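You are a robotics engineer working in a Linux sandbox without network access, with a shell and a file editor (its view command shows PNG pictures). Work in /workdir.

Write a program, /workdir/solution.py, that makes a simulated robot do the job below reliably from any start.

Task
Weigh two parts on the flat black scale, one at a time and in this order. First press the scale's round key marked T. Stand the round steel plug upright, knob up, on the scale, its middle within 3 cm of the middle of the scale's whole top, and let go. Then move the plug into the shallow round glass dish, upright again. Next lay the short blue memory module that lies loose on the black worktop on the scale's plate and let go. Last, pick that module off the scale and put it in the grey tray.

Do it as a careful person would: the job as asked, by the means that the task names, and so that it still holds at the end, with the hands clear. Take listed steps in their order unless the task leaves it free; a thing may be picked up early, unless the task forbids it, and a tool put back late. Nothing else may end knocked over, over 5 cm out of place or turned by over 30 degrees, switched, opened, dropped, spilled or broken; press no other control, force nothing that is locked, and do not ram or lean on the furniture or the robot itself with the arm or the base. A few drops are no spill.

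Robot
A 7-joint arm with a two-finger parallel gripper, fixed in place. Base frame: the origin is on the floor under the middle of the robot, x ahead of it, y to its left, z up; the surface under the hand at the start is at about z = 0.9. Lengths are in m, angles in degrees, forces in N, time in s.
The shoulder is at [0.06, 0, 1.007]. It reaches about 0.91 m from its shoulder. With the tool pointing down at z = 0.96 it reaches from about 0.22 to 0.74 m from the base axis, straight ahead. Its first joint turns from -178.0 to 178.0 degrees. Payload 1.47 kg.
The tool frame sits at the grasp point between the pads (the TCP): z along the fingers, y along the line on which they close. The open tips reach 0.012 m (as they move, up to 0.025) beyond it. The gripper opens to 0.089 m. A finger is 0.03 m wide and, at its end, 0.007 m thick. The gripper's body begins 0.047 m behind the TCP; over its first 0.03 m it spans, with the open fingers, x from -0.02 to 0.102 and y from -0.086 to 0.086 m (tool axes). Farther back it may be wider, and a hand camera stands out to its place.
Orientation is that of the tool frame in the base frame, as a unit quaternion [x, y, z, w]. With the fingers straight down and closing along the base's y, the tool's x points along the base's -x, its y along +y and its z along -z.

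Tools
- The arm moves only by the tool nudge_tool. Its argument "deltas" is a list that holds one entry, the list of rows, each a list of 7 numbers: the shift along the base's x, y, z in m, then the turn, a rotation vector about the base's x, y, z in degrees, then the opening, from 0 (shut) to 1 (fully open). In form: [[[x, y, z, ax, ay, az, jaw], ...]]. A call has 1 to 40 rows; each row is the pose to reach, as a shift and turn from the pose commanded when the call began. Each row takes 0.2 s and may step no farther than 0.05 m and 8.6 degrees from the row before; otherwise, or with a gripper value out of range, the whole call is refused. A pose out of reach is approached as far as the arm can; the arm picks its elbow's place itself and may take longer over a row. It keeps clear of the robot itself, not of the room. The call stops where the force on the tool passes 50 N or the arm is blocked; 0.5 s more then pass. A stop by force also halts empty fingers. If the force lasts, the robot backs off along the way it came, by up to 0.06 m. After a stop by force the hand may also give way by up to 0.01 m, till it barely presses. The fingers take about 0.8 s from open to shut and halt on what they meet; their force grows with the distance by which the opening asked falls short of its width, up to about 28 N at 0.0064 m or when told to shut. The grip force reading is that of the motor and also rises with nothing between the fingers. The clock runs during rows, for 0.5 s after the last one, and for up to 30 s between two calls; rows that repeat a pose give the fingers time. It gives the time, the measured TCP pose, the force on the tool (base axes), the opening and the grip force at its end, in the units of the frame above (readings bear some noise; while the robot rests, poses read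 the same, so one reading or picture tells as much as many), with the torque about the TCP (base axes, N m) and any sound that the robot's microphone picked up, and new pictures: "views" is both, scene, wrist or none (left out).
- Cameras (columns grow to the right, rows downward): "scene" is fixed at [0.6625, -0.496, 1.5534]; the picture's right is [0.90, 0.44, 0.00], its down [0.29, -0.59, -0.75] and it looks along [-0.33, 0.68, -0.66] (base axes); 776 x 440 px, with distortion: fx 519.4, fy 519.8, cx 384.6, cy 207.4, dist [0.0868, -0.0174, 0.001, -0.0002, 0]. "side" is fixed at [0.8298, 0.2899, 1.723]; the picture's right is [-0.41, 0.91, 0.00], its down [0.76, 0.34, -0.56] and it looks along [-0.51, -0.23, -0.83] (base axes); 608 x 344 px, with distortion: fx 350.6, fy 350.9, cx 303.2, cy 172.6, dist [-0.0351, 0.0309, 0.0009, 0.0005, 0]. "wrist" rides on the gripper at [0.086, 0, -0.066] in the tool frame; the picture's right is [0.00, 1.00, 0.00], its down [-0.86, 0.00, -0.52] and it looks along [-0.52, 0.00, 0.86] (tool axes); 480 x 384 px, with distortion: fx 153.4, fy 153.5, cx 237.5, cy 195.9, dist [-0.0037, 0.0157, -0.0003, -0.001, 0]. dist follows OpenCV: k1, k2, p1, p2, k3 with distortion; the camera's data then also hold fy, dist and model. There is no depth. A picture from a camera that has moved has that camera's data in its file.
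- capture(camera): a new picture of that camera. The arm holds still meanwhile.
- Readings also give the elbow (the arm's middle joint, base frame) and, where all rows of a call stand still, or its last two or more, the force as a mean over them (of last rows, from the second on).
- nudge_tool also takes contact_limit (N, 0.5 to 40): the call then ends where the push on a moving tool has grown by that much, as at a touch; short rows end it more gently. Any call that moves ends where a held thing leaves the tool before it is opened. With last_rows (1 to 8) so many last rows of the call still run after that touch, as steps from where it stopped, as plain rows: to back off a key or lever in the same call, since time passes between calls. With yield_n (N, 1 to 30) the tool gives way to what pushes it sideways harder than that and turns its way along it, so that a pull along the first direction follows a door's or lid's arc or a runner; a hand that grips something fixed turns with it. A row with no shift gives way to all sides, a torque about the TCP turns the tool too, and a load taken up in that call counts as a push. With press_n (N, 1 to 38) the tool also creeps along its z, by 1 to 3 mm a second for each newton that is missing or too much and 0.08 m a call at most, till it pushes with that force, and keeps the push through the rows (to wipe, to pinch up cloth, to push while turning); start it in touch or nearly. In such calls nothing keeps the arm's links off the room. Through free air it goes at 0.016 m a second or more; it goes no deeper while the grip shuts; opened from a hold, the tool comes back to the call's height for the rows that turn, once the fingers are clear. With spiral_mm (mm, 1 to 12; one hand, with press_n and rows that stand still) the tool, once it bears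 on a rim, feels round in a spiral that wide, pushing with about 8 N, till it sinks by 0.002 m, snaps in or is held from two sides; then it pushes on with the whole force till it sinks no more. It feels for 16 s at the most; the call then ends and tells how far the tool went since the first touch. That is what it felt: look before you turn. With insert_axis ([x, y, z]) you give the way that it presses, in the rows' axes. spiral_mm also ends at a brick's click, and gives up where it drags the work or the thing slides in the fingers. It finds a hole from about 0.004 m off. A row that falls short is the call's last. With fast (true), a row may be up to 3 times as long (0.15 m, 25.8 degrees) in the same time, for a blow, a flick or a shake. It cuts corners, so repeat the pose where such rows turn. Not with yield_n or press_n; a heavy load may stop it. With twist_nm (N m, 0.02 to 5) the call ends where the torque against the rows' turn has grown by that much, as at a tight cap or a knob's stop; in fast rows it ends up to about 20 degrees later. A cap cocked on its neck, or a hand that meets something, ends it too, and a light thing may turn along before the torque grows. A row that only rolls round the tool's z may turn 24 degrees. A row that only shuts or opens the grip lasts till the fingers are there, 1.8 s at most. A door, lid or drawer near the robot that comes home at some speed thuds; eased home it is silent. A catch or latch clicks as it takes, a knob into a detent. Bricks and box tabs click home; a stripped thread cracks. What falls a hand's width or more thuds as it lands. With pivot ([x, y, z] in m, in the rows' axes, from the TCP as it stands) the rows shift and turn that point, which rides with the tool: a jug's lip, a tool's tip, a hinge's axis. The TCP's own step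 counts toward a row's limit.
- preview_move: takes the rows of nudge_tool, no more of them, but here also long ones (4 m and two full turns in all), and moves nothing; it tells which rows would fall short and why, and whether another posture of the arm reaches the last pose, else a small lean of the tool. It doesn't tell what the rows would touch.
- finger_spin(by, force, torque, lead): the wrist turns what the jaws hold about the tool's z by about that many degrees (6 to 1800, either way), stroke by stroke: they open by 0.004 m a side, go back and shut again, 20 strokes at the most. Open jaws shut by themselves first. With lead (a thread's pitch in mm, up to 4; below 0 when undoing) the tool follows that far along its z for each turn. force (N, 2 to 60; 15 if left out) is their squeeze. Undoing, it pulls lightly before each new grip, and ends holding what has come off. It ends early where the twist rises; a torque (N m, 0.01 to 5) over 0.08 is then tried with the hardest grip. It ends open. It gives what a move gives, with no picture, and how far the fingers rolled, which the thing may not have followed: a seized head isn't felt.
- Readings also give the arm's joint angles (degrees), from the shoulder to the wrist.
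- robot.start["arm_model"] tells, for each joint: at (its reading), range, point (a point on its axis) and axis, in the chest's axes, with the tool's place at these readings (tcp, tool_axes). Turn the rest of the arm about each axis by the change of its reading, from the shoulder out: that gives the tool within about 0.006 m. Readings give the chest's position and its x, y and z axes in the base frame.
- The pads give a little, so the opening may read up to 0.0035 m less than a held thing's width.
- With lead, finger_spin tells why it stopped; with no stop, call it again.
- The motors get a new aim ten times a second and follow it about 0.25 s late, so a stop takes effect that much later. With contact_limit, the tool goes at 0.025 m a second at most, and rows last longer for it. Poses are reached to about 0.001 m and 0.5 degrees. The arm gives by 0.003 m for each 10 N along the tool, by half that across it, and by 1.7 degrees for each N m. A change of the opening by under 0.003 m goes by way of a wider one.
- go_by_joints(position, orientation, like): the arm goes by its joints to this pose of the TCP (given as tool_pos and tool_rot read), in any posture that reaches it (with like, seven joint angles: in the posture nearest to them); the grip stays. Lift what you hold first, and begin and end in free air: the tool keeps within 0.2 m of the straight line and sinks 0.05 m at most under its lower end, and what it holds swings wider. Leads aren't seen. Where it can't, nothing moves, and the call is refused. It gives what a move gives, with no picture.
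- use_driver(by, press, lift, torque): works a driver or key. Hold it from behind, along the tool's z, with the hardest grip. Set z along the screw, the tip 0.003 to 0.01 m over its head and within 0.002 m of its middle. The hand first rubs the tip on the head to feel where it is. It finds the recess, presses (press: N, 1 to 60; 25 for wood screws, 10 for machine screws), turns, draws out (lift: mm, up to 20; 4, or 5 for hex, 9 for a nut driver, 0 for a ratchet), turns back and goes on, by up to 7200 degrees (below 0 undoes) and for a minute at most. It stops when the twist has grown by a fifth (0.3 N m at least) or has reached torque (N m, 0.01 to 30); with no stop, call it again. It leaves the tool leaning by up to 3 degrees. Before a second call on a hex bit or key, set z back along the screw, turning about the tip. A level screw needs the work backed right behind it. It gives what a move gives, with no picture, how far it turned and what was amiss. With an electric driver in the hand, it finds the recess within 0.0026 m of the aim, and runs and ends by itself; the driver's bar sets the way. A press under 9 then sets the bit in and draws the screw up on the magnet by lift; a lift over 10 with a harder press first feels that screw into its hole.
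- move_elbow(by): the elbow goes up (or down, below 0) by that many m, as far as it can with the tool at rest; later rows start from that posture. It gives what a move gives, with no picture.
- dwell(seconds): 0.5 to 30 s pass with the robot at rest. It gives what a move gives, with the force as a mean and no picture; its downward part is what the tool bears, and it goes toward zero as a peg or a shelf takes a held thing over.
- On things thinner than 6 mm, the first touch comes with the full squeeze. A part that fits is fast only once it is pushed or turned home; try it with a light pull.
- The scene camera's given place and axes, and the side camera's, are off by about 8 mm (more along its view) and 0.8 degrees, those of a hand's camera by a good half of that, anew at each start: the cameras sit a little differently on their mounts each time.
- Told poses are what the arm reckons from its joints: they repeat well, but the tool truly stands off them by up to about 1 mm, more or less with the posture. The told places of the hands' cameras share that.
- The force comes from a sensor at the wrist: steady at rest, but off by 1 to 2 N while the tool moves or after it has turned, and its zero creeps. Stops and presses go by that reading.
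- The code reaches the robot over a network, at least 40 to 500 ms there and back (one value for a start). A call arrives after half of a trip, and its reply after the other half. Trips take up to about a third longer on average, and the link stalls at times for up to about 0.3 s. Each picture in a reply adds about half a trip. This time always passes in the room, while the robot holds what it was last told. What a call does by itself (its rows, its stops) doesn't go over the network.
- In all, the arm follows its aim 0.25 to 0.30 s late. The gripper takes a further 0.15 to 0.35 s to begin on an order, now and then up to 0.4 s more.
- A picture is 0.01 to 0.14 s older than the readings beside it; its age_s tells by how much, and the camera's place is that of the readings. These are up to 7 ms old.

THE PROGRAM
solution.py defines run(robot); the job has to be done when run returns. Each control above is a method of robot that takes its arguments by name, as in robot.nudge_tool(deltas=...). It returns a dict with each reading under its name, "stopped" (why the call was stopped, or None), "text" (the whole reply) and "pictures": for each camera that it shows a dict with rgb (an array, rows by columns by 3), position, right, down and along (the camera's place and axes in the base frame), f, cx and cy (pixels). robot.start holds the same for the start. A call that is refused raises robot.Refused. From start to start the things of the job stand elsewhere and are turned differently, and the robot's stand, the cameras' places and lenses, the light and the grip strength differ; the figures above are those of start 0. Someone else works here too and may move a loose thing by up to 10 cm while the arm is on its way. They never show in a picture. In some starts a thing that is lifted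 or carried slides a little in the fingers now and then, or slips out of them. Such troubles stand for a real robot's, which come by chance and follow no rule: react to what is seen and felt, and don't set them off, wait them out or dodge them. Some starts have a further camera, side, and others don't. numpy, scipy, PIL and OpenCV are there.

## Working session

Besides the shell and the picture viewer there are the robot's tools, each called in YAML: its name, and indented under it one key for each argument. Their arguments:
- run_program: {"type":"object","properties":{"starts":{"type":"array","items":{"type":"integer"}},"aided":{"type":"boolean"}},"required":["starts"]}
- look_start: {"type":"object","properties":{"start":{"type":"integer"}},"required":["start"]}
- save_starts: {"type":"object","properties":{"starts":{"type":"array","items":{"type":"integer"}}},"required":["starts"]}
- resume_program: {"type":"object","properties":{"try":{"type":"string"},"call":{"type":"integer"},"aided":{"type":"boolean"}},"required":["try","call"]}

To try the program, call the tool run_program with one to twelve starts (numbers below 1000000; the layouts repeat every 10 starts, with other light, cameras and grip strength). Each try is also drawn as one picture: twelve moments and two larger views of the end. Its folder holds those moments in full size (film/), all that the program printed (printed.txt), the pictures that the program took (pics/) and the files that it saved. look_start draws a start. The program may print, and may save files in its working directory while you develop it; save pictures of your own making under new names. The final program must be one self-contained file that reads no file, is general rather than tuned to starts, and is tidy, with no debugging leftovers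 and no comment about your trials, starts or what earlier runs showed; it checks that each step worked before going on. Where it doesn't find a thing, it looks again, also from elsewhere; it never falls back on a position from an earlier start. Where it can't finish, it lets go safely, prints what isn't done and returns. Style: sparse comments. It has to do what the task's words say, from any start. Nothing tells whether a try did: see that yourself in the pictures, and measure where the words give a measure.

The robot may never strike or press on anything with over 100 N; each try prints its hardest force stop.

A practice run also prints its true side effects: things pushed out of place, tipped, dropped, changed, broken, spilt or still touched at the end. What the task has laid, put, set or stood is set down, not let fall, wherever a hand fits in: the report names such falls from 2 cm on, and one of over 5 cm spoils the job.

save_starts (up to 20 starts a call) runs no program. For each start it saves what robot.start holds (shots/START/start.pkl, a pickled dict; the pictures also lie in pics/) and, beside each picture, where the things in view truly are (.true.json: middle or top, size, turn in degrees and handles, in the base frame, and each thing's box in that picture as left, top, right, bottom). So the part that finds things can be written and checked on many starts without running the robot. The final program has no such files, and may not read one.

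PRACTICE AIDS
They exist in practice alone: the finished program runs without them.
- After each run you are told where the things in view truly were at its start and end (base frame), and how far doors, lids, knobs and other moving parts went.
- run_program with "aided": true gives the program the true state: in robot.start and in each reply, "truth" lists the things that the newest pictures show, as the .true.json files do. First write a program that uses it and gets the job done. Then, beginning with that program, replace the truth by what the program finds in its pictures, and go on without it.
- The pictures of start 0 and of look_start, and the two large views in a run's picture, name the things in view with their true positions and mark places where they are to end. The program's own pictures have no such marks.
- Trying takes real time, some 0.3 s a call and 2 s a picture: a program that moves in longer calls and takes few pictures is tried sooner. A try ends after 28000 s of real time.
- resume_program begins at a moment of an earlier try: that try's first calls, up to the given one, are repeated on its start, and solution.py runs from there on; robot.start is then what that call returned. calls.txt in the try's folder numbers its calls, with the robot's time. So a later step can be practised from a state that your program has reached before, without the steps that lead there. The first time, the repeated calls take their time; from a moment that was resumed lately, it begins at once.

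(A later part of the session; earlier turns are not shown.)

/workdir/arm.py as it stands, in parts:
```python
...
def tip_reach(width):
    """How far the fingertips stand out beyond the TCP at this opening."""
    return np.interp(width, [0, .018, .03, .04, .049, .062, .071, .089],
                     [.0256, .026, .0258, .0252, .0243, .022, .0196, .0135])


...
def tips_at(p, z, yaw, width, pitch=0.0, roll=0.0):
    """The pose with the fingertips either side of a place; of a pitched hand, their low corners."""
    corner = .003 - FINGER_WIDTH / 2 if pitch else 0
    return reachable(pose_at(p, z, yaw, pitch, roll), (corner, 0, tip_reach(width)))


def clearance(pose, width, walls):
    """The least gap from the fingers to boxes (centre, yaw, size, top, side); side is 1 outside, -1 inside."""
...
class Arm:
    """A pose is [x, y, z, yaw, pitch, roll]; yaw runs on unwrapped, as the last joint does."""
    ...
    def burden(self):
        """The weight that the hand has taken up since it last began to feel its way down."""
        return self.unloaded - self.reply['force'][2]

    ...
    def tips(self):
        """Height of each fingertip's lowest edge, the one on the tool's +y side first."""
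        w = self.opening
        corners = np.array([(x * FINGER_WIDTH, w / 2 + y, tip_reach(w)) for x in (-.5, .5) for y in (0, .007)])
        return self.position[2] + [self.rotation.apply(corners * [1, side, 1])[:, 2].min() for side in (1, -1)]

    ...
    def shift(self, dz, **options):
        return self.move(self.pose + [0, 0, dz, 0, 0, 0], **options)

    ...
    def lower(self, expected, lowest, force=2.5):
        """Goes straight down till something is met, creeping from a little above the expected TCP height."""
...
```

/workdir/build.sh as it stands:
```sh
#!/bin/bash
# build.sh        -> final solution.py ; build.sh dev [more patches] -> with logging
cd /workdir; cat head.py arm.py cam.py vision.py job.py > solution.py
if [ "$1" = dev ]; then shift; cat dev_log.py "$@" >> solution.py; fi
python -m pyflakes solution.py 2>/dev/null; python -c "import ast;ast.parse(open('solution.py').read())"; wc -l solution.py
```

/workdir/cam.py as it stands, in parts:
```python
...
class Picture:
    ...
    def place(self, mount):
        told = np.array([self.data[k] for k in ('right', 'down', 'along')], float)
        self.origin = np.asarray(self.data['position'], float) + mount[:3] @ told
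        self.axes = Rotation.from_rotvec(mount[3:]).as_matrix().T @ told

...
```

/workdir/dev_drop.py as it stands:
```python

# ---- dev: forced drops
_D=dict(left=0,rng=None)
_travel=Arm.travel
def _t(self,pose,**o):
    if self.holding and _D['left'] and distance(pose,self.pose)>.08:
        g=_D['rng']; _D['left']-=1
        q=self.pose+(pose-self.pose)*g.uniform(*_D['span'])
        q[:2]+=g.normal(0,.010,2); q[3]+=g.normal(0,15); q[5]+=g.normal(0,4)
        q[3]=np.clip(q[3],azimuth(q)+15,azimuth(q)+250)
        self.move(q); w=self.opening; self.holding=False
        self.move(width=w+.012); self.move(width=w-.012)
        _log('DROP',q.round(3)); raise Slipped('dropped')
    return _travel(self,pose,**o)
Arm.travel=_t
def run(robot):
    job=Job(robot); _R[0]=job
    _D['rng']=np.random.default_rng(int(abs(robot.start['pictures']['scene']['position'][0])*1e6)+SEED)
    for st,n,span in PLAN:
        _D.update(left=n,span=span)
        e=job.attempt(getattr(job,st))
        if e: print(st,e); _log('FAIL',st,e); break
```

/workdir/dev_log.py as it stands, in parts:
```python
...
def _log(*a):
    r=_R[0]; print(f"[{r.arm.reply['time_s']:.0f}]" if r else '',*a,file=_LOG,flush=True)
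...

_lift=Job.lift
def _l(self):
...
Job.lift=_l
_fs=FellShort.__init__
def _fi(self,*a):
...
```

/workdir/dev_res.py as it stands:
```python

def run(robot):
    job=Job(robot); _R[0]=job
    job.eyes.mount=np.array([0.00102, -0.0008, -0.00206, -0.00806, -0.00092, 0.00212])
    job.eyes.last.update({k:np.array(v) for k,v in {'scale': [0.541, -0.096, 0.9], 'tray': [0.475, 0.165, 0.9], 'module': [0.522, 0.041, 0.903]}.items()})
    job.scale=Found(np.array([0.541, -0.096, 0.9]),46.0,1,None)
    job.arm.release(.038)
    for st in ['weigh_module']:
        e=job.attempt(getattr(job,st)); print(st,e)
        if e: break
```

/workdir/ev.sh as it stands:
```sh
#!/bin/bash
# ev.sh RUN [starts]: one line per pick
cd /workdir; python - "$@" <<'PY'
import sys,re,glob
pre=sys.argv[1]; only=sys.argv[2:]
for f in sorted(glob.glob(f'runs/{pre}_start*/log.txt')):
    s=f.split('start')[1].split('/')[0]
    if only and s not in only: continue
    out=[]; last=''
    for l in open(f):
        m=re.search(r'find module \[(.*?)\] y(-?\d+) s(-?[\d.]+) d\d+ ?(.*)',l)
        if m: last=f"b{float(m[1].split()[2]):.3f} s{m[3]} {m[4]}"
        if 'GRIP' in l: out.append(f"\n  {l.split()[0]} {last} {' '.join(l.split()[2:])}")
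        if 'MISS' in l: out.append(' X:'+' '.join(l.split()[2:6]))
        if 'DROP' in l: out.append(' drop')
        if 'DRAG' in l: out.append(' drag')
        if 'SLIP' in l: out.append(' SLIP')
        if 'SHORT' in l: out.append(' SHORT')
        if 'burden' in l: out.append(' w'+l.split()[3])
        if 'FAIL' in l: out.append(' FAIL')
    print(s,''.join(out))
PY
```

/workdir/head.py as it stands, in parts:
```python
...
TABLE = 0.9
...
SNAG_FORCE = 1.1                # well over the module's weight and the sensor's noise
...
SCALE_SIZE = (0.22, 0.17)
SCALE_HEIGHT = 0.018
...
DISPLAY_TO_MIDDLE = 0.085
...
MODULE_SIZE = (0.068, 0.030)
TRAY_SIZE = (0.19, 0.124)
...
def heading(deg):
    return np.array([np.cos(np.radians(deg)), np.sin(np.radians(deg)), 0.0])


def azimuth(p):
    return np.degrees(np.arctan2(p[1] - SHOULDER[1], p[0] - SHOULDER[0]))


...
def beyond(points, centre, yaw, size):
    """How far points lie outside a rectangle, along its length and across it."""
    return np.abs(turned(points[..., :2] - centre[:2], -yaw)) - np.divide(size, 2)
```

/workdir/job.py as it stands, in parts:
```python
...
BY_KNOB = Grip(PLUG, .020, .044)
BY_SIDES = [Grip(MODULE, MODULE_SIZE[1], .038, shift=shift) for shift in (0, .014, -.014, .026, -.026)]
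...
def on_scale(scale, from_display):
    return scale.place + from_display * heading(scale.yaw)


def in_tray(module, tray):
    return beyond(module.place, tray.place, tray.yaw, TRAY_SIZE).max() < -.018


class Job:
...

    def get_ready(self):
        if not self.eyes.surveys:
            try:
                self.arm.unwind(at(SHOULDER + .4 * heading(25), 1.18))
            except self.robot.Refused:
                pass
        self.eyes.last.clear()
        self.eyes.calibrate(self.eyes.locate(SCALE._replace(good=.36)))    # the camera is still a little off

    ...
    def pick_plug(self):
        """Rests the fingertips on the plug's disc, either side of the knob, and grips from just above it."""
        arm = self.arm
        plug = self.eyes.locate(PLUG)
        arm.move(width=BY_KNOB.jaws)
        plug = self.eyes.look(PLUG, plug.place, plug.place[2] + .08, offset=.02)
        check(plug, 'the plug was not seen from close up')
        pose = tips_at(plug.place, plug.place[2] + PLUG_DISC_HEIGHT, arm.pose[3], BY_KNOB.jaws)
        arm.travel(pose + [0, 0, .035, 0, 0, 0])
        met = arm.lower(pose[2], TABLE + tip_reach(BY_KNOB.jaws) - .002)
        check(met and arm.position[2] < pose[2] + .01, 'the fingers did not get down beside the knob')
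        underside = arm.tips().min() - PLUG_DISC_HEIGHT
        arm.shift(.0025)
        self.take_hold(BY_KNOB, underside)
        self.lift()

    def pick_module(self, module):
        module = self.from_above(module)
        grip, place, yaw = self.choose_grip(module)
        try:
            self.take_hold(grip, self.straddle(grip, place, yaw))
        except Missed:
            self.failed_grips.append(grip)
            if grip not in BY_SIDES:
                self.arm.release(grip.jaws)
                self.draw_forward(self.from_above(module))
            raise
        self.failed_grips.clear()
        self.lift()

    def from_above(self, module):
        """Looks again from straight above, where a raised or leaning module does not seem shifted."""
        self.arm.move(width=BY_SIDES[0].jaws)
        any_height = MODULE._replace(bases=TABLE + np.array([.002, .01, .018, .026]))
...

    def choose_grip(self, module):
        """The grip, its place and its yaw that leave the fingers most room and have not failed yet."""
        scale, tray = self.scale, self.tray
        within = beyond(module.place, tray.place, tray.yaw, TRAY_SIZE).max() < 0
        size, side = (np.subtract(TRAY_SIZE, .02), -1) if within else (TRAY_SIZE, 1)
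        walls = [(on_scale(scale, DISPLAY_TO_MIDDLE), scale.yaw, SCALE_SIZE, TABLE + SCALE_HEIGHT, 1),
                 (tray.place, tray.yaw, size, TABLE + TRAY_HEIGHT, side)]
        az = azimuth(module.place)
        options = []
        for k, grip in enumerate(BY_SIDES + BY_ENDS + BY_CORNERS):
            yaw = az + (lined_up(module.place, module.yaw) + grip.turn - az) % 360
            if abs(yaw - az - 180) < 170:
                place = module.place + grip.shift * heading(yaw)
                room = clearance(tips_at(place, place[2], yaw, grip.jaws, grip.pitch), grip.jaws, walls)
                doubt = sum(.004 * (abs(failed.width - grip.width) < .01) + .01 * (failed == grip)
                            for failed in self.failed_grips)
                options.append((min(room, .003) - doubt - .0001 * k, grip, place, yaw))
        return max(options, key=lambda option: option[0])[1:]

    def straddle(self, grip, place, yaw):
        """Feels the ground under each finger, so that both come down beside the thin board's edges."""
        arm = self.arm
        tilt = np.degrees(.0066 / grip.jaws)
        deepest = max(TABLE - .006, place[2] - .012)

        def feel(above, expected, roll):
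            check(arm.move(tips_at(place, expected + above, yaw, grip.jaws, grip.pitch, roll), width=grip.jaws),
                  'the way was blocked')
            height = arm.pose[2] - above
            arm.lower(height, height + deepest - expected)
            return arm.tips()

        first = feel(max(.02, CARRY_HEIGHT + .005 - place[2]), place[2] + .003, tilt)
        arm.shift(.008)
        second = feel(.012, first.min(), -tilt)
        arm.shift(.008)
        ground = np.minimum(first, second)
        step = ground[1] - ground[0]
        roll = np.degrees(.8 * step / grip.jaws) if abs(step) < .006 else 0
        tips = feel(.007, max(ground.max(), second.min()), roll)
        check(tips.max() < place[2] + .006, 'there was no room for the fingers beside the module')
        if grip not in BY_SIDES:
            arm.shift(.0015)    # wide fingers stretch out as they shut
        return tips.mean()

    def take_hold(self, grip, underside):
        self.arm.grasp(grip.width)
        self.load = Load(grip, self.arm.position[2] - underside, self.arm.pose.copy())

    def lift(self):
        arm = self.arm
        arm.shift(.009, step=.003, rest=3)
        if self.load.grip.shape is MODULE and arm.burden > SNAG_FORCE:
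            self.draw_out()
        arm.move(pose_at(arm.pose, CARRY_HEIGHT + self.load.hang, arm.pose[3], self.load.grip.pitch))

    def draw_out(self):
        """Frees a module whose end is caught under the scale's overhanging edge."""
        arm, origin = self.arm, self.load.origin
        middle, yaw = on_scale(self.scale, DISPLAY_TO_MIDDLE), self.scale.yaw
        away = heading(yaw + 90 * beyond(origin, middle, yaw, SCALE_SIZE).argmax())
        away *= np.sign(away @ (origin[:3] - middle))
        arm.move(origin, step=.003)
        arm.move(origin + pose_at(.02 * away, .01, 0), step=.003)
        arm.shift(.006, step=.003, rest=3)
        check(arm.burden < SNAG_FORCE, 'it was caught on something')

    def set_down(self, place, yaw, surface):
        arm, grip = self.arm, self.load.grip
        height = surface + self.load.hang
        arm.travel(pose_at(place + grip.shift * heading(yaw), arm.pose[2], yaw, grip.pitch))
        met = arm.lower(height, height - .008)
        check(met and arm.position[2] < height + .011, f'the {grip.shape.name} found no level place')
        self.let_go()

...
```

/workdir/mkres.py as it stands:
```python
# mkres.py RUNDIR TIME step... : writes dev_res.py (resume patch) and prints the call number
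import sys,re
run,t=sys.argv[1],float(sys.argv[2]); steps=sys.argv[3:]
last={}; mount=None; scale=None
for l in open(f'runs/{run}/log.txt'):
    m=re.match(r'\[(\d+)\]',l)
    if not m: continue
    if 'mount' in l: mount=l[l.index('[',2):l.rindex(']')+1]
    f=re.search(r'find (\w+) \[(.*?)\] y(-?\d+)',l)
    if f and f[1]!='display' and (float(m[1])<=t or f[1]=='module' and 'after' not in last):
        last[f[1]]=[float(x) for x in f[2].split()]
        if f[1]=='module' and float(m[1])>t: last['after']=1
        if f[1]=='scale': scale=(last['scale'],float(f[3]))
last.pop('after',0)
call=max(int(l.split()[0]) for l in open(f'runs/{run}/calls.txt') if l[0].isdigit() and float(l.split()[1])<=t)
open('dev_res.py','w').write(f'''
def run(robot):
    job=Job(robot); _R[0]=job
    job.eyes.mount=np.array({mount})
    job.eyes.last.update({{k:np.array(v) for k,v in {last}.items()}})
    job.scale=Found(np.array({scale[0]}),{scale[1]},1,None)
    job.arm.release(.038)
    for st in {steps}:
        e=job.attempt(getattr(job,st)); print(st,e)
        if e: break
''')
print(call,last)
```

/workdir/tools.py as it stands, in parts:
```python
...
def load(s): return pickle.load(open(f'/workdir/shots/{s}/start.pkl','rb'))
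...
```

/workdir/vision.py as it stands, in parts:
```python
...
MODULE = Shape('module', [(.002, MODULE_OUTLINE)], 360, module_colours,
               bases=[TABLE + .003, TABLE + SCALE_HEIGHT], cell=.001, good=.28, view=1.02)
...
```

```bash
cd /workdir; python - <<'E'
j=open('job.py').read()
def rep(a,b):
    global j
    assert j.count(a)==1,(j.count(a),a)
    j=j.replace(a,b)
rep('''    return beyond(module.place, tray.place, tray.yaw, TRAY_SIZE).max() < -.018''',
'''    ends = module.place + np.outer([-.5, .5], MODULE_SIZE[0] * heading(module.yaw))
    return beyond(ends, tray.place, tray.yaw, TRAY_SIZE).max() < -.005''')
rep('''    def get_ready(self):''','''    def off_scale(self, place):
        return beyond(place, on_scale(self.scale, DISPLAY_TO_MIDDLE), self.scale.yaw, SCALE_SIZE)

    def off_tray(self, place):
        return beyond(place, self.tray.place, self.tray.yaw, TRAY_SIZE)

    def get_ready(self):''')
rep('''        try:
            self.take_hold(grip, self.straddle(grip, place, yaw))
        except Missed:
            self.failed_grips.append(grip)
            if grip not in BY_SIDES:
''','''        try:
            self.straddle(grip, place, yaw)
            self.take_hold(grip, TABLE + SCALE_HEIGHT * (self.off_scale(module.place).max() < -.012))
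        except Missed:
            self.failed_grips.append(grip)
            if grip not in BY_SIDES and module.place[2] < TABLE + .005 and self.off_tray(module.place).max() > 0:
''')
rep('''        self.failed_grips.clear()
        self.lift()
''','''        self.failed_grips.clear()
        self.arm.shift(.009, step=.003, rest=3)
        if self.arm.burden > SNAG_FORCE and self.off_scale(module.place).max() < .04:
            self.draw_out()
        self.lift()
''')
rep('''        self.take_hold(BY_KNOB, underside)
        self.lift()
''','''        self.take_hold(BY_KNOB, underside)
        arm.shift(.009, step=.003)
        self.lift()
''')
rep('''        arm.shift(.009, step=.003, rest=3)
        if self.load.grip.shape is MODULE and arm.burden > SNAG_FORCE:
            self.draw_out()
''','')
rep('''        within = beyond(module.place, tray.place, tray.yaw, TRAY_SIZE).max() < 0
        size, side = (np.subtract(TRAY_SIZE, .02), -1) if within else (TRAY_SIZE, 1)
''','''        size, side = (TRAY_SIZE, 1) if self.off_tray(module.place).max() > 0 else (np.subtract(TRAY_SIZE, .02), -1)
''')
rep('''        az = azimuth(module.place)
        options = []
''','''        slope = .35 if module.place[2] > TABLE + .005 else 0    # a raised module may be had by its high end
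        az = azimuth(module.place)
        options = []
''')
rep('''                room = clearance(tips_at(place, place[2], yaw, grip.jaws, grip.pitch), grip.jaws, walls)
''','''                pose = tips_at(place, place[2] + slope * abs(grip.shift), yaw, grip.jaws, grip.pitch)
                room = clearance(pose, grip.jaws, walls)
''')
rep("tips.max() < place[2] + .006,","tips.max() < place[2] + .011,")
rep('''            arm.shift(.0015)    # wide fingers stretch out as they shut
        return tips.mean()
''','''            arm.shift(.0015)    # wide fingers stretch out as they shut
''')
rep('''        middle, yaw = on_scale(self.scale, DISPLAY_TO_MIDDLE), self.scale.yaw
        away = heading(yaw + 90 * beyond(origin, middle, yaw, SCALE_SIZE).argmax())
        away *= np.sign(away @ (origin[:3] - middle))
''','''        away = heading(self.scale.yaw + 90 * self.off_scale(origin).argmax())
        away *= np.sign(away @ (origin[:3] - on_scale(self.scale, DISPLAY_TO_MIDDLE)))
''')
rep("        met = arm.lower(height, height - .008)\n","        met = arm.lower(height, surface + tip_reach(grip.width) - .008)\n")
# order: draw_out next to draw_forward
i=j.index('    def draw_out(self):'); k=j.index('    def set_down(self')
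d=j[i:k]; j=j[:i]+j[k:]
j=j.replace('    def choose_grip(self',d+'    def choose_grip(self')
open('job.py','w').write(j)
l=open('dev_log.py').read()
i=l.index('_lift=Job.lift'); k=l.index('_fs=FellShort')
l=l[:i]+'''_b=Arm.burden.fget
def _bu(self):
    v=_b(self); _log('    burden module',round(v,2)); return v
Arm.burden=property(_bu)
'''+l[k:]
open('dev_log.py','w').write(l)
E
sed -n '/def pick_module/,/def let_go/p' job.py; python mkres.py 023_start0 96 weigh_module store_module; ./build.sh dev dev_res.py; grep -n "DROP" runs/023_start0/log.txt
```

```text
    def pick_module(self, module):
        module = self.from_above(module)
        grip, place, yaw = self.choose_grip(module)
        try:
            self.straddle(grip, place, yaw)
            self.take_hold(grip, TABLE + SCALE_HEIGHT * (self.off_scale(module.place).max() < -.012))
        except Missed:
            self.failed_grips.append(grip)
            if grip not in BY_SIDES and module.place[2] < TABLE + .005 and self.off_tray(module.place).max() > 0:
                self.arm.release(grip.jaws)
                self.draw_forward(self.from_above(module))
            raise
        self.failed_grips.clear()
        self.arm.shift(.009, step=.003, rest=3)
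        if self.arm.burden > SNAG_FORCE and self.off_scale(module.place).max() < .04:
            self.draw_out()
        self.lift()

    def from_above(self, module):
        """Looks again from straight above, where a raised or leaning module does not seem shifted."""
        self.arm.move(width=BY_SIDES[0].jaws)
        any_height = MODULE._replace(bases=TABLE + np.array([.002, .01, .018, .026]))
        return self.eyes.look(any_height, module.place, TABLE + .085, 100, CAMERA_PLACE[0]) or module

    def draw_forward(self, module):
        """Slides a hemmed-in module a little toward the bench's front, with the fingertips on its back."""
        arm = self.arm
        yaw = lined_up(module.place, self.scale.yaw + 90)
        arm.travel(tips_at(module.place, CARRY_HEIGHT + .005, yaw, 0), width=0)
        height = tips_at(module.place, module.place[2], yaw, 0)[2]
        if arm.lower(height, height - .006) and arm.tips().max() < TABLE + .006:
            arm.shift(-.002)
            arm.touch(arm.pose - np.r_[.03 * heading(self.scale.yaw), 0, 0, 0], 6, .002)

    def draw_out(self):
        """Frees a module whose end is caught under the scale's overhanging edge."""
        arm, origin = self.arm, self.load.origin
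        away = heading(self.scale.yaw + 90 * self.off_scale(origin).argmax())
        away *= np.sign(away @ (origin[:3] - on_scale(self.scale, DISPLAY_TO_MIDDLE)))
        arm.move(origin, step=.003)
        arm.move(origin + pose_at(.02 * away, .01, 0), step=.003)
        arm.shift(.006, step=.003, rest=3)
        check(arm.burden < SNAG_FORCE, 'it was caught on something')

    def choose_grip(self, module):
        """The grip, its place and its yaw that leave the fingers most room and have not failed yet."""
        scale, tray = self.scale, self.tray
        size, side = (TRAY_SIZE, 1) if self.off_tray(module.place).max() > 0 else (np.subtract(TRAY_SIZE, .02), -1)
        walls = [(on_scale(scale, DISPLAY_TO_MIDDLE), scale.yaw, SCALE_SIZE, TABLE + SCALE_HEIGHT, 1),
                 (tray.place, tray.yaw, size, TABLE + TRAY_HEIGHT, side)]
        slope = .35 if module.place[2] > TABLE + .005 else 0    # a raised module may be had by its high end
        az = azimuth(module.place)
        options = []
        for k, grip in enumerate(BY_SIDES + BY_ENDS + BY_CORNERS):
            yaw = az + (lined_up(module.place, module.yaw) + grip.turn - az) % 360
            if abs(yaw - az - 180) < 170:
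                place = module.place + grip.shift * heading(yaw)
                pose = tips_at(place, place[2] + slope * abs(grip.shift), yaw, grip.jaws, grip.pitch)
                room = clearance(pose, grip.jaws, walls)
                doubt = sum(.004 * (abs(failed.width - grip.width) < .01) + .01 * (failed == grip)
                            for failed in self.failed_grips)
                options.append((min(room, .003) - doubt - .0001 * k, grip, place, yaw))
        return max(options, key=lambda option: option[0])[1:]

    def straddle(self, grip, place, yaw):
        """Feels the ground under each finger, so that both come down beside the thin board's edges."""
        arm = self.arm
        tilt = np.degrees(.0066 / grip.jaws)
        deepest = max(TABLE - .006, place[2] - .012)

        def feel(above, expected, roll):
            check(arm.move(tips_at(place, expected + above, yaw, grip.jaws, grip.pitch, roll), width=grip.jaws),
                  'the way was blocked')
            height = arm.pose[2] - above
            arm.lower(height, height + deepest - expected)
            return arm.tips()

        first = feel(max(.02, CARRY_HEIGHT + .005 - place[2]), place[2] + .003, tilt)
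        arm.shift(.008)
        second = feel(.012, first.min(), -tilt)
        arm.shift(.008)
        ground = np.minimum(first, second)
        step = ground[1] - ground[0]
        roll = np.degrees(.8 * step / grip.jaws) if abs(step) < .006 else 0
        tips = feel(.007, max(ground.max(), second.min()), roll)
        check(tips.max() < place[2] + .011, 'there was no room for the fingers beside the module')
        if grip not in BY_SIDES:
            arm.shift(.0015)    # wide fingers stretch out as they shut

    def take_hold(self, grip, underside):
        self.arm.grasp(grip.width)
        self.load = Load(grip, self.arm.position[2] - underside, self.arm.pose.copy())

    def lift(self):
        arm = self.arm
        arm.move(pose_at(arm.pose, CARRY_HEIGHT + self.load.hang, arm.pose[3], self.load.grip.pitch))

    def set_down(self, place, yaw, surface):
        arm, grip = self.arm, self.load.grip
        height = surface + self.load.hang
        arm.travel(pose_at(place + grip.shift * heading(yaw), arm.pose[2], yaw, grip.pitch))
        met = arm.lower(height, surface + tip_reach(grip.width) - .008)
        check(met and arm.position[2] < height + .011, f'the {grip.shape.name} found no level place')
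        self.let_go()

    def let_go(self):
40 {'scale': [0.54, -0.095, 0.9], 'tray': [0.479, 0.164, 0.9], 'module': [0.596, 0.109, 0.918]}
1058 solution.py
23:[91] DROP [  0.601   0.093   0.967 101.426   0.      2.845]
163:[772] DROP [  0.516   0.115   0.967 150.258   0.     -3.822]
```

resume_program:
  try: "023_start0"
  call: 40
  aided: true

```text
start 0: the program ran to its end; ended at 222 s after 62 calls; force stops 0; side effects: none; picture: runs/024_start0/film.png
truly, at the start (base frame, m): bench scale tare button middle [0.579, -0.135, 0.919], slid to -0.0 (shut 0.0, open 0.002); plug middle [0.38, 0.026, 0.913], turned -108.0 degrees; bench scale pan top [0.614, -0.023, 0.918], turned -45.0 degrees; glass dish middle [0.362, 0.291, 0.907], turned 13.0 degrees; laptop memory module middle [0.596, 0.233, 0.905], turned 117.0 degrees; laptop tray middle [0.476, 0.162, 0.916], turned 146.0 degrees; white vent plug middle [0.46, 0.53, 1.014], turned -45.0 degrees; white vent plug middle [0.502, 0.5, 1.034], turned -45.0 degrees; blue ported cap middle [0.513, 0.501, 0.976], turned -45.0 degrees; blue ported cap middle [0.469, 0.54, 0.966], turned -45.0 degrees; memory module middle [0.422, 0.48, 0.933], turned -71.0 degrees; bluish PTFE tubing middle [0.523, 0.547, 1.047]; memory module middle [0.394, 0.495, 0.919], turned -71.0 degrees; memory module middle [0.407, 0.491, 0.919], turned -71.0 degrees; memory module middle [0.432, 0.485, 0.92], turned -71.0 degrees; slotted board rack middle [0.418, 0.493, 0.915], turned -71.0 degrees
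truly, at the end (base frame, m): bench scale tare button middle [0.579, -0.135, 0.919], slid to -0.0 (shut 0.0, open 0.002); plug middle [0.38, 0.026, 0.913], turned -108.0 degrees; bench scale pan top [0.614, -0.023, 0.918], turned -45.0 degrees; glass dish middle [0.362, 0.291, 0.907], turned 13.0 degrees; laptop memory module middle [0.443, 0.183, 0.906], turned 146.0 degrees; laptop tray middle [0.476, 0.162, 0.916], turned 146.0 degrees; laptop memory module middle [0.516, 0.157, 0.905], turned 153.0 degrees; memory module middle [0.591, 0.254, 0.902], turned -54.0 degrees; memory module middle [0.599, 0.297, 0.901], turned -54.0 degrees; thin PTFE tubing middle [0.572, 0.393, 0.972]; thick silicone tubing middle [0.688, 0.308, 0.969]; flow cell middle [0.527, 0.418, 0.943], turned -67.0 degrees; luer collar middle [0.641, 0.394, 1.007], turned -49.0 degrees; thick silicone tubing middle [0.631, 0.386, 0.937]; thick silicone tubing middle [0.603, 0.425, 1.087]; bench scale middle [0.601, -0.035, 0.909], turned -45.0 degrees
truly, parts that move: bench scale tare button slides from 0 (shut) to 2 (open) mm: -0 at the start, -0 to -0 on the way, -0 at the end; white tube clamp turns from 0 (shut) to 60 (open) degrees: -0 at the start, -0 to -0 on the way, -0 at the end; tube clamp catch slides from 0 (shut) to 5 (open) mm: -0 at the start, -0 to -0 on the way, -0 at the end; pump power switch turns from -14 (shut) to 14 (open) degrees: 14 at the start, 14 to 14 on the way, 14 at the end
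weigh_module None
store_module None
```

```bash
cd /workdir; ./ev.sh 024; python mkres.py 023_start0 775 store_module; ./build.sh dev dev_res.py
```

```text
0 
  [110] b0.910 s0.55 err 0.7 z0.913 t19 sides 0 -0.026 99 w-0.1
  [167] b0.918 s0.65 err 1.2 z0.920 t0 sides 0 0 78 w0.3
361 {'scale': [0.54, -0.095, 0.9], 'tray': [0.468, 0.169, 0.9], 'module': [0.504, 0.117, 0.903]}
1058 solution.py
```

resume_program:
  try: "023_start0"
  call: 361
  aided: true

```text
start 0: the program ran to its end; ended at 822 s after 24 calls; force stops 0; side effects: none; picture: runs/025_start0/film.png
truly, at the start (base frame, m): bench scale tare button middle [0.579, -0.135, 0.919], slid to -0.0 (shut 0.0, open 0.002); plug middle [0.38, 0.026, 0.913], turned -108.0 degrees; bench scale pan top [0.614, -0.023, 0.918], turned -45.0 degrees; glass dish middle [0.362, 0.291, 0.907], turned 13.0 degrees; laptop memory module middle [0.596, 0.233, 0.905], turned 117.0 degrees; laptop tray middle [0.476, 0.162, 0.916], turned 146.0 degrees; white vent plug middle [0.46, 0.53, 1.014], turned -45.0 degrees; white vent plug middle [0.502, 0.5, 1.034], turned -45.0 degrees; blue ported cap middle [0.513, 0.501, 0.976], turned -45.0 degrees; blue ported cap middle [0.469, 0.54, 0.966], turned -45.0 degrees; memory module middle [0.422, 0.48, 0.933], turned -71.0 degrees; bluish PTFE tubing middle [0.523, 0.547, 1.047]; memory module middle [0.394, 0.495, 0.919], turned -71.0 degrees; memory module middle [0.407, 0.491, 0.919], turned -71.0 degrees; memory module middle [0.432, 0.485, 0.92], turned -71.0 degrees; slotted board rack middle [0.418, 0.493, 0.915], turned -71.0 degrees
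truly, at the end (base frame, m): bench scale tare button middle [0.579, -0.135, 0.919], slid to -0.0 (shut 0.0, open 0.002); plug middle [0.38, 0.026, 0.913], turned -108.0 degrees; bench scale pan top [0.614, -0.023, 0.918], turned -45.0 degrees; glass dish middle [0.362, 0.291, 0.907], turned 13.0 degrees; laptop memory module middle [0.503, 0.119, 0.906], turned 146.0 degrees; laptop tray middle [0.464, 0.165, 0.916], turned 147.0 degrees; laptop memory module middle [0.504, 0.161, 0.905], turned 154.0 degrees; memory module middle [0.591, 0.254, 0.902], turned -54.0 degrees; memory module middle [0.599, 0.297, 0.901], turned -54.0 degrees; bench scale middle [0.601, -0.035, 0.909], turned -45.0 degrees; thick silicone tubing middle [0.688, 0.308, 0.969]; thin PTFE tubing middle [0.572, 0.393, 0.972]; thick silicone tubing middle [0.631, 0.386, 0.937]; flow cell middle [0.527, 0.418, 0.943], turned -67.0 degrees; white tube clamp middle [0.72, 0.339, 0.988], turned to -0.0 degrees (shut 0.0, open 60.0); thick silicone tubing middle [0.761, 0.294, 1.023]
truly, parts that move: bench scale tare button slides from 0 (shut) to 2 (open) mm: -0 at the start, -0 to -0 on the way, -0 at the end; white tube clamp turns from 0 (shut) to 60 (open) degrees: -0 at the start, -0 to -0 on the way, -0 at the end; pump power switch turns from -14 (shut) to 14 (open) degrees: 14 at the start, 14 to 14 on the way, 14 at the end; max key slides from 0 (shut) to 2 (open) mm: -0 at the start, -0 to -0 on the way, -0 at the end; zero key slides from 0 (shut) to 2 (open) mm: -0 at the start, -0 to -0 on the way, -0 at the end; reverse key slides from 0 (shut) to 2 (open) mm: -0 at the start, -0 to -0 on the way, -0 at the end
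store_module None
```

```bash
cd /workdir; ./ev.sh 025; grep -E "find|GRIP|MISS|SHORT" runs/025_start0/log.txt | cut -c1-130 | head -30
```

```text
0 
  [786] b0.918 s0.51 err 5.0 z0.920 t25 sides 0 0.026 146 X:the fingers did not
[780]   find tray [0.468 0.169 0.9  ] y149 s0.67 d0 err 4.5
[782]   find module [0.506 0.117 0.903] y334 s0.45 d2 err 3.6 z0.920 t25
[786]   find module [0.508 0.111 0.918] y146 s0.51 d6 err 5.0 z0.920 t25
[786]   GRIP sides 0 0.026 146
[812] MISS the fingers did not close on it None [0.4862 0.1245 0.9322] 0.0179
[820]   find tray [0.467 0.168 0.9  ] y148 s0.68 d1 err 4.2
[822]   find module [0.502 0.121 0.903] y146 s0.48 d12 err 2.2 z0.906 t0
```

```bash
cd /workdir; sed -i 's/        deepest = max(TABLE - .006, place\[2\] - .012)/        deepest = max(TABLE - .006, place[2] - .012 - .4 * abs(grip.shift))/' job.py; cat > dev_args.py <<'E'

SEED=7
PLAN=[('get_ready',0,0),('weigh_plug',1,(.35,.8)),('store_plug',1,(.2,1.0))]
E
./build.sh dev dev_args.py dev_drop.py
```

```text
1073 solution.py
```

run_program:
  starts: [0,1,2,3,5,7,8]
  aided: true

```text
start 0: the program ran to its end; ended at 186 s after 84 calls; force stops 0; side effects: none; picture: runs/026_start0/film.png
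truly, at the start (base frame, m): bench scale tare button middle [0.579, -0.135, 0.919], slid to -0.0 (shut 0.0, open 0.002); plug middle [0.38, 0.026, 0.913], turned -108.0 degrees; bench scale pan top [0.614, -0.023, 0.918], turned -45.0 degrees; glass dish middle [0.362, 0.291, 0.907], turned 13.0 degrees; laptop memory module middle [0.596, 0.233, 0.905], turned 117.0 degrees; laptop tray middle [0.476, 0.162, 0.916], turned 146.0 degrees; white vent plug middle [0.46, 0.53, 1.014], turned -45.0 degrees; white vent plug middle [0.502, 0.5, 1.034], turned -45.0 degrees; blue ported cap middle [0.513, 0.501, 0.976], turned -45.0 degrees; blue ported cap middle [0.469, 0.54, 0.966], turned -45.0 degrees; memory module middle [0.422, 0.48, 0.933], turned -71.0 degrees; bluish PTFE tubing middle [0.523, 0.547, 1.047]; memory module middle [0.394, 0.495, 0.919], turned -71.0 degrees; memory module middle [0.407, 0.491, 0.919], turned -71.0 degrees; memory module middle [0.432, 0.485, 0.92], turned -71.0 degrees; slotted board rack middle [0.418, 0.493, 0.915], turned -71.0 degrees
truly, at the end (base frame, m): bench scale tare button middle [0.579, -0.135, 0.919], slid to -0.0 (shut 0.0, open 0.002); plug middle [0.6, -0.037, 0.931], turned -121.0 degrees; bench scale pan top [0.614, -0.023, 0.918], turned -45.0 degrees; glass dish middle [0.362, 0.291, 0.907], turned 13.0 degrees; laptop memory module middle [0.596, 0.233, 0.905], turned 117.0 degrees; laptop tray middle [0.476, 0.162, 0.916], turned 146.0 degrees; memory module middle [0.422, 0.48, 0.933], turned -71.0 degrees; flow cell middle [0.527, 0.418, 0.943], turned -67.0 degrees; memory module middle [0.407, 0.491, 0.919], turned -71.0 degrees; memory module middle [0.432, 0.485, 0.92], turned -71.0 degrees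; memory module middle [0.394, 0.495, 0.919], turned -71.0 degrees; slotted board rack middle [0.418, 0.493, 0.915], turned -71.0 degrees; thin PTFE tubing middle [0.572, 0.393, 0.972]; memory module middle [0.435, 0.51, 0.919], turned -71.0 degrees; white vent plug middle [0.502, 0.5, 1.034], turned -45.0 degrees; white vent plug middle [0.46, 0.53, 1.014], turned -45.0 degrees
truly, parts that move: bench scale tare button slides from 0 (shut) to 2 (open) mm: -0 at the start, -0 to -0 on the way, -0 at the end; white tube clamp turns from 0 (shut) to 60 (open) degrees: -0 at the start, -0 to -0 on the way, -0 at the end; pump power switch turns from -14 (shut) to 14 (open) degrees: 14 at the start, 14 to 14 on the way, 14 at the end
store_plug the dish was not found

start 1: the program ran to its end; ended at 225 s after 97 calls; force stops 0; side effects: none; picture: runs/026_start1/film.png
truly, at the start (base frame, m): bench scale tare button middle [0.614, -0.029, 0.919], slid to -0.0 (shut 0.0, open 0.002); plug middle [0.37, 0.174, 0.913], turned 146.0 degrees; bench scale pan top [0.649, 0.084, 0.918], turned -45.0 degrees; glass dish middle [0.209, 0.327, 0.907], turned 162.0 degrees; laptop memory module middle [0.631, 0.339, 0.905], turned 117.0 degrees; laptop tray middle [0.45, 0.293, 0.916], turned 147.0 degrees; laptop memory module middle [0.49, 0.289, 0.905], turned 154.0 degrees; thick silicone tubing middle [0.638, 0.531, 1.087]; memory module middle [0.63, 0.362, 0.902], turned -54.0 degrees; thin PTFE tubing middle [0.717, 0.479, 1.154]; thin PTFE tubing middle [0.607, 0.499, 0.972]; bench scale middle [0.636, 0.071, 0.909], turned -45.0 degrees; memory module middle [0.634, 0.403, 0.901], turned -54.0 degrees; flow cell middle [0.563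, 0.524, 0.943], turned -66.0 degrees; white vent plug middle [0.537, 0.606, 1.034], turned -45.0 degrees; thick silicone tubing middle [0.675, 0.529, 1.056]
truly, at the end (base frame, m): bench scale tare button middle [0.614, -0.029, 0.919], slid to -0.0 (shut 0.0, open 0.002); plug middle [0.198, 0.336, 0.917], turned 153.0 degrees; bench scale pan top [0.649, 0.084, 0.918], turned -45.0 degrees; glass dish middle [0.198, 0.336, 0.907], turned 160.0 degrees; laptop memory module middle [0.631, 0.339, 0.905], turned 117.0 degrees; laptop tray middle [0.45, 0.293, 0.916], turned 147.0 degrees; laptop memory module middle [0.49, 0.289, 0.905], turned 154.0 degrees; memory module middle [0.429, 0.601, 0.919], turned -71.0 degrees; memory module middle [0.442, 0.597, 0.919], turned -71.0 degrees; memory module middle [0.458, 0.586, 0.933], turned -71.0 degrees; slotted board rack middle [0.453, 0.6, 0.915], turned -71.0 degrees; memory module middle [0.467, 0.591, 0.92], turned -71.0 degrees; memory module middle [0.47, 0.616, 0.919], turned -71.0 degrees; flow cell middle [0.563, 0.524, 0.943], turned -66.0 degrees; white vent plug middle [0.495, 0.636, 1.014], turned -45.0 degrees; blue ported cap middle [0.504, 0.646, 0.966], turned -45.0 degrees
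truly, parts that move: bench scale tare button slides from 0 (shut) to 2 (open) mm: -0 at the start, -0 to -0 on the way, -0 at the end; white tube clamp turns from 0 (shut) to 60 (open) degrees: -0 at the start, -0 to -0 on the way, -0 at the end; pump power switch turns from -14 (shut) to 14 (open) degrees: 14 at the start, 14 to 14 on the way, 14 at the end

start 2: the program ran to its end; ended at 212 s after 97 calls; force stops 0; side effects: none; picture: runs/026_start2/film.png
truly, at the start (base frame, m): bench scale tare button middle [0.615, -0.099, 0.919], slid to -0.0 (shut 0.0, open 0.002); plug middle [0.403, 0.038, 0.913], turned -64.0 degrees; bench scale pan top [0.649, 0.013, 0.918], turned -45.0 degrees; glass dish middle [0.352, 0.126, 0.907], turned 137.0 degrees; laptop memory module middle [0.631, 0.268, 0.905], turned 117.0 degrees; laptop tray middle [0.425, 0.241, 0.916], turned -45.0 degrees; laptop memory module middle [0.386, 0.253, 0.905], turned -38.0 degrees; bench scale middle [0.636, 0.0, 0.909], turned -45.0 degrees; memory module middle [0.63, 0.291, 0.902], turned -54.0 degrees; memory module middle [0.634, 0.332, 0.901], turned -54.0 degrees; thick silicone tubing middle [0.638, 0.461, 1.087]
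truly, at the end (base frame, m): bench scale tare button middle [0.615, -0.099, 0.919], slid to -0.0 (shut 0.0, open 0.002); plug middle [0.342, 0.137, 0.917], turned -26.0 degrees; bench scale pan top [0.649, 0.013, 0.918], turned -45.0 degrees; glass dish middle [0.342, 0.137, 0.907], turned 136.0 degrees; laptop memory module middle [0.631, 0.268, 0.905], turned 117.0 degrees; laptop tray middle [0.425, 0.241, 0.916], turned -45.0 degrees; laptop memory module middle [0.386, 0.253, 0.905], turned -38.0 degrees; memory module middle [0.63, 0.291, 0.902], turned -54.0 degrees; bench scale middle [0.636, 0.0, 0.909], turned -45.0 degrees; memory module middle [0.634, 0.332, 0.901], turned -54.0 degrees; flow cell middle [0.563, 0.453, 0.943], turned -66.0 degrees; memory module middle [0.458, 0.515, 0.933], turned -71.0 degrees; thin PTFE tubing middle [0.607, 0.428, 0.972]; memory module middle [0.442, 0.527, 0.919], turned -71.0 degrees; memory module middle [0.429, 0.531, 0.919], turned -71.0 degrees; memory module middle [0.467, 0.521, 0.92], turned -71.0 degrees
truly, parts that move: bench scale tare button slides from 0 (shut) to 2 (open) mm: -0 at the start, -0 to -0 on the way, -0 at the end; white tube clamp turns from 0 (shut) to 60 (open) degrees: -0 at the start, -0 to -0 on the way, -0 at the end

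start 3: the program ran to its end; ended at 210 s after 98 calls; force stops 0; side effects: bench sink drain1 plug tipped; picture: runs/026_start3/film.png
truly, at the start (base frame, m): bench scale tare button middle [0.65, -0.064, 0.919], slid to -0.0 (shut 0.0, open 0.002); plug middle [0.501, 0.059, 0.913], turned -129.0 degrees; bench scale pan top [0.684, 0.048, 0.918], turned -45.0 degrees; glass dish middle [0.334, 0.26, 0.907], turned -64.0 degrees; laptop memory module middle [0.666, 0.304, 0.905], turned 117.0 degrees; laptop tray middle [0.516, 0.219, 0.916], turned -45.0 degrees; laptop memory module middle [0.478, 0.231, 0.905], turned -38.0 degrees; bench scale middle [0.672, 0.036, 0.909], turned -45.0 degrees
truly, at the end (base frame, m): bench scale tare button middle [0.65, -0.064, 0.919], slid to -0.0 (shut 0.0, open 0.002); plug middle [0.397, 0.22, 0.931], turned -84.0 degrees; bench scale pan top [0.684, 0.048, 0.918], turned -45.0 degrees; glass dish middle [0.334, 0.26, 0.907], turned -64.0 degrees; laptop memory module middle [0.666, 0.304, 0.905], turned 117.0 degrees; laptop tray middle [0.516, 0.22, 0.916], turned -45.0 degrees; bench scale middle [0.672, 0.036, 0.909], turned -45.0 degrees; laptop memory module middle [0.478, 0.231, 0.905], turned -38.0 degrees; pump plug middle [0.873, -0.084, 1.07], turned -45.0 degrees
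truly, parts that move: bench scale tare button slides from 0 (shut) to 2 (open) mm: -0 at the start, -0 to -0 on the way, -0 at the end; white tube clamp turns from 0 (shut) to 60 (open) degrees: -0 at the start, -0 to -0 on the way, -0 at the end
store_plug the plug was not found

start 5: the program ran to its end; ended at 294 s after 144 calls; force stops 0; side effects: none; picture: runs/026_start5/film.png
truly, at the start (base frame, m): bench scale tare button middle [0.579, -0.135, 0.919], slid to -0.0 (shut 0.0, open 0.002); plug middle [0.344, 0.025, 0.913], turned -91.0 degrees; bench scale pan top [0.614, -0.022, 0.918], turned -45.0 degrees; glass dish middle [0.237, 0.269, 0.907], turned 66.0 degrees; laptop memory module middle [0.596, 0.233, 0.905], turned 117.0 degrees; laptop tray middle [0.466, 0.142, 0.916], turned 107.0 degrees; bench scale middle [0.601, -0.035, 0.909], turned -45.0 degrees; laptop memory module middle [0.494, 0.114, 0.905], turned 114.0 degrees; pump plug middle [0.802, -0.155, 1.07], turned -45.0 degrees
truly, at the end (base frame, m): bench scale tare button middle [0.579, -0.135, 0.919], slid to -0.0 (shut 0.0, open 0.002); plug middle [0.487, 0.0, 0.924], turned -92.0 degrees; bench scale pan top [0.614, -0.022, 0.918], turned -45.0 degrees; glass dish middle [0.237, 0.269, 0.907], turned 66.0 degrees; laptop memory module middle [0.596, 0.233, 0.905], turned 117.0 degrees; laptop tray middle [0.466, 0.142, 0.916], turned 107.0 degrees; laptop memory module middle [0.494, 0.114, 0.905], turned 114.0 degrees; bench scale middle [0.601, -0.035, 0.909], turned -45.0 degrees; memory module middle [0.594, 0.256, 0.902], turned -54.0 degrees; memory module middle [0.598, 0.297, 0.901], turned -54.0 degrees; thick silicone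 tubing middle [0.688, 0.308, 0.969]; pump cord middle [0.813, 0.146, 0.918]; pump plug middle [0.802, -0.155, 1.07], turned -45.0 degrees; thin PTFE tubing middle [0.572, 0.393, 0.972]; thick silicone tubing middle [0.761, 0.295, 1.023]; white tube clamp middle [0.719, 0.339, 0.988], turned to -0.0 degrees (shut 0.0, open 60.0)
truly, parts that move: bench scale tare button slides from 0 (shut) to 2 (open) mm: -0 at the start, -0 to -0 on the way, -0 at the end; white tube clamp turns from 0 (shut) to 60 (open) degrees: -0 at the start, -0 to -0 on the way, -0 at the end
weigh_plug the plug was not seen from close up

start 7: the program ran to its end; ended at 251 s after 107 calls; force stops 0; side effects: none; picture: runs/026_start7/film.png
truly, at the start (base frame, m): bench scale tare button middle [0.614, -0.029, 0.919], slid to -0.0 (shut 0.0, open 0.002); plug middle [0.27, 0.231, 0.913], turned 132.0 degrees; bench scale pan top [0.649, 0.084, 0.918], turned -45.0 degrees; glass dish middle [0.389, 0.401, 0.907], turned 145.0 degrees; laptop memory module middle [0.631, 0.339, 0.905], turned 117.0 degrees; laptop tray middle [0.481, 0.255, 0.916], turned -45.0 degrees; laptop memory module middle [0.442, 0.267, 0.905], turned -38.0 degrees; memory module middle [0.458, 0.586, 0.933], turned -71.0 degrees; memory module middle [0.429, 0.601, 0.919], turned -71.0 degrees; memory module middle [0.442, 0.597, 0.919], turned -71.0 degrees; memory module middle [0.467, 0.591, 0.92], turned -71.0 degrees; flow cell middle [0.563, 0.524, 0.943], turned -66.0 degrees; slotted board rack middle [0.453, 0.6, 0.915], turned -71.0 degrees; white vent plug middle [0.537, 0.606, 1.034], turned -45.0 degrees; white vent plug middle [0.495, 0.636, 1.014], turned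 -45.0 degrees; bluish PTFE tubing middle [0.497, 0.66, 1.057]
truly, at the end (base frame, m): bench scale tare button middle [0.614, -0.029, 0.919], slid to -0.0 (shut 0.0, open 0.002); plug middle [0.386, 0.408, 0.917], turned 169.0 degrees; bench scale pan top [0.649, 0.084, 0.918], turned -45.0 degrees; glass dish middle [0.385, 0.408, 0.907], turned 148.0 degrees; laptop memory module middle [0.631, 0.339, 0.905], turned 117.0 degrees; laptop tray middle [0.481, 0.255, 0.916], turned -45.0 degrees; memory module middle [0.458, 0.586, 0.933], turned -71.0 degrees; memory module middle [0.429, 0.601, 0.919], turned -71.0 degrees; memory module middle [0.442, 0.597, 0.919], turned -71.0 degrees; laptop memory module middle [0.442, 0.267, 0.905], turned -38.0 degrees; memory module middle [0.467, 0.591, 0.92], turned -71.0 degrees; slotted board rack middle [0.453, 0.6, 0.915], turned -71.0 degrees; flow cell middle [0.563, 0.524, 0.943], turned -66.0 degrees; memory module middle [0.47, 0.616, 0.919], turned -71.0 degrees; white vent plug middle [0.537, 0.606, 1.034], turned -45.0 degrees; blue ported cap middle [0.548, 0.607, 0.976], turned -45.0 degrees
truly, parts that move: bench scale tare button slides from 0 (shut) to 2 (open) mm: -0 at the start, -0 to -0 on the way, -0 at the end; white tube clamp turns from 0 (shut) to 60 (open) degrees: -0 at the start, -0 to -0 on the way, -0 at the end; pump rotor turns from 0 (shut) to 360 (open) degrees: -0 at the start, -0 to -0 on the way, -0 at the end

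start 8: the program ran to its end; ended at 215 s after 97 calls; force stops 0; side effects: bench sink drain1 plug tipped; picture: runs/026_start8/film.png
truly, at the start (base frame, m): bench scale tare button middle [0.685, -0.1, 0.919], slid to -0.0 (shut 0.0, open 0.002); plug middle [0.485, 0.049, 0.913], turned -34.0 degrees; bench scale pan top [0.72, 0.013, 0.918], turned -45.0 degrees; glass dish middle [0.251, 0.292, 0.907], turned -13.0 degrees; laptop memory module middle [0.702, 0.268, 0.905], turned 117.0 degrees; laptop tray middle [0.523, 0.214, 0.916], turned -40.0 degrees; bench scale middle [0.707, 0.0, 0.909], turned -45.0 degrees
truly, at the end (base frame, m): bench scale tare button middle [0.685, -0.1, 0.919], slid to -0.0 (shut 0.0, open 0.002); plug middle [0.459, 0.158, 0.931], turned -2.0 degrees; bench scale pan top [0.72, 0.013, 0.918], turned -45.0 degrees; glass dish middle [0.251, 0.292, 0.907], turned -13.0 degrees; laptop memory module middle [0.702, 0.268, 0.905], turned 117.0 degrees; laptop tray middle [0.523, 0.215, 0.916], turned -40.0 degrees; bench scale middle [0.707, 0.0, 0.909], turned -45.0 degrees; laptop memory module middle [0.484, 0.223, 0.905], turned -33.0 degrees; pump plug middle [0.908, -0.12, 1.07], turned -45.0 degrees
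truly, parts that move: bench scale tare button slides from 0 (shut) to 2 (open) mm: -0 at the start, -0 to -0 on the way, -0 at the end; white tube clamp turns from 0 (shut) to 60 (open) degrees: -0 at the start, -0 to -0 on the way, -0 at the end; pump power switch turns from -14 (shut) to 14 (open) degrees: 14 at the start, 14 to 14 on the way, 14 at the end
store_plug the plug was not found
```

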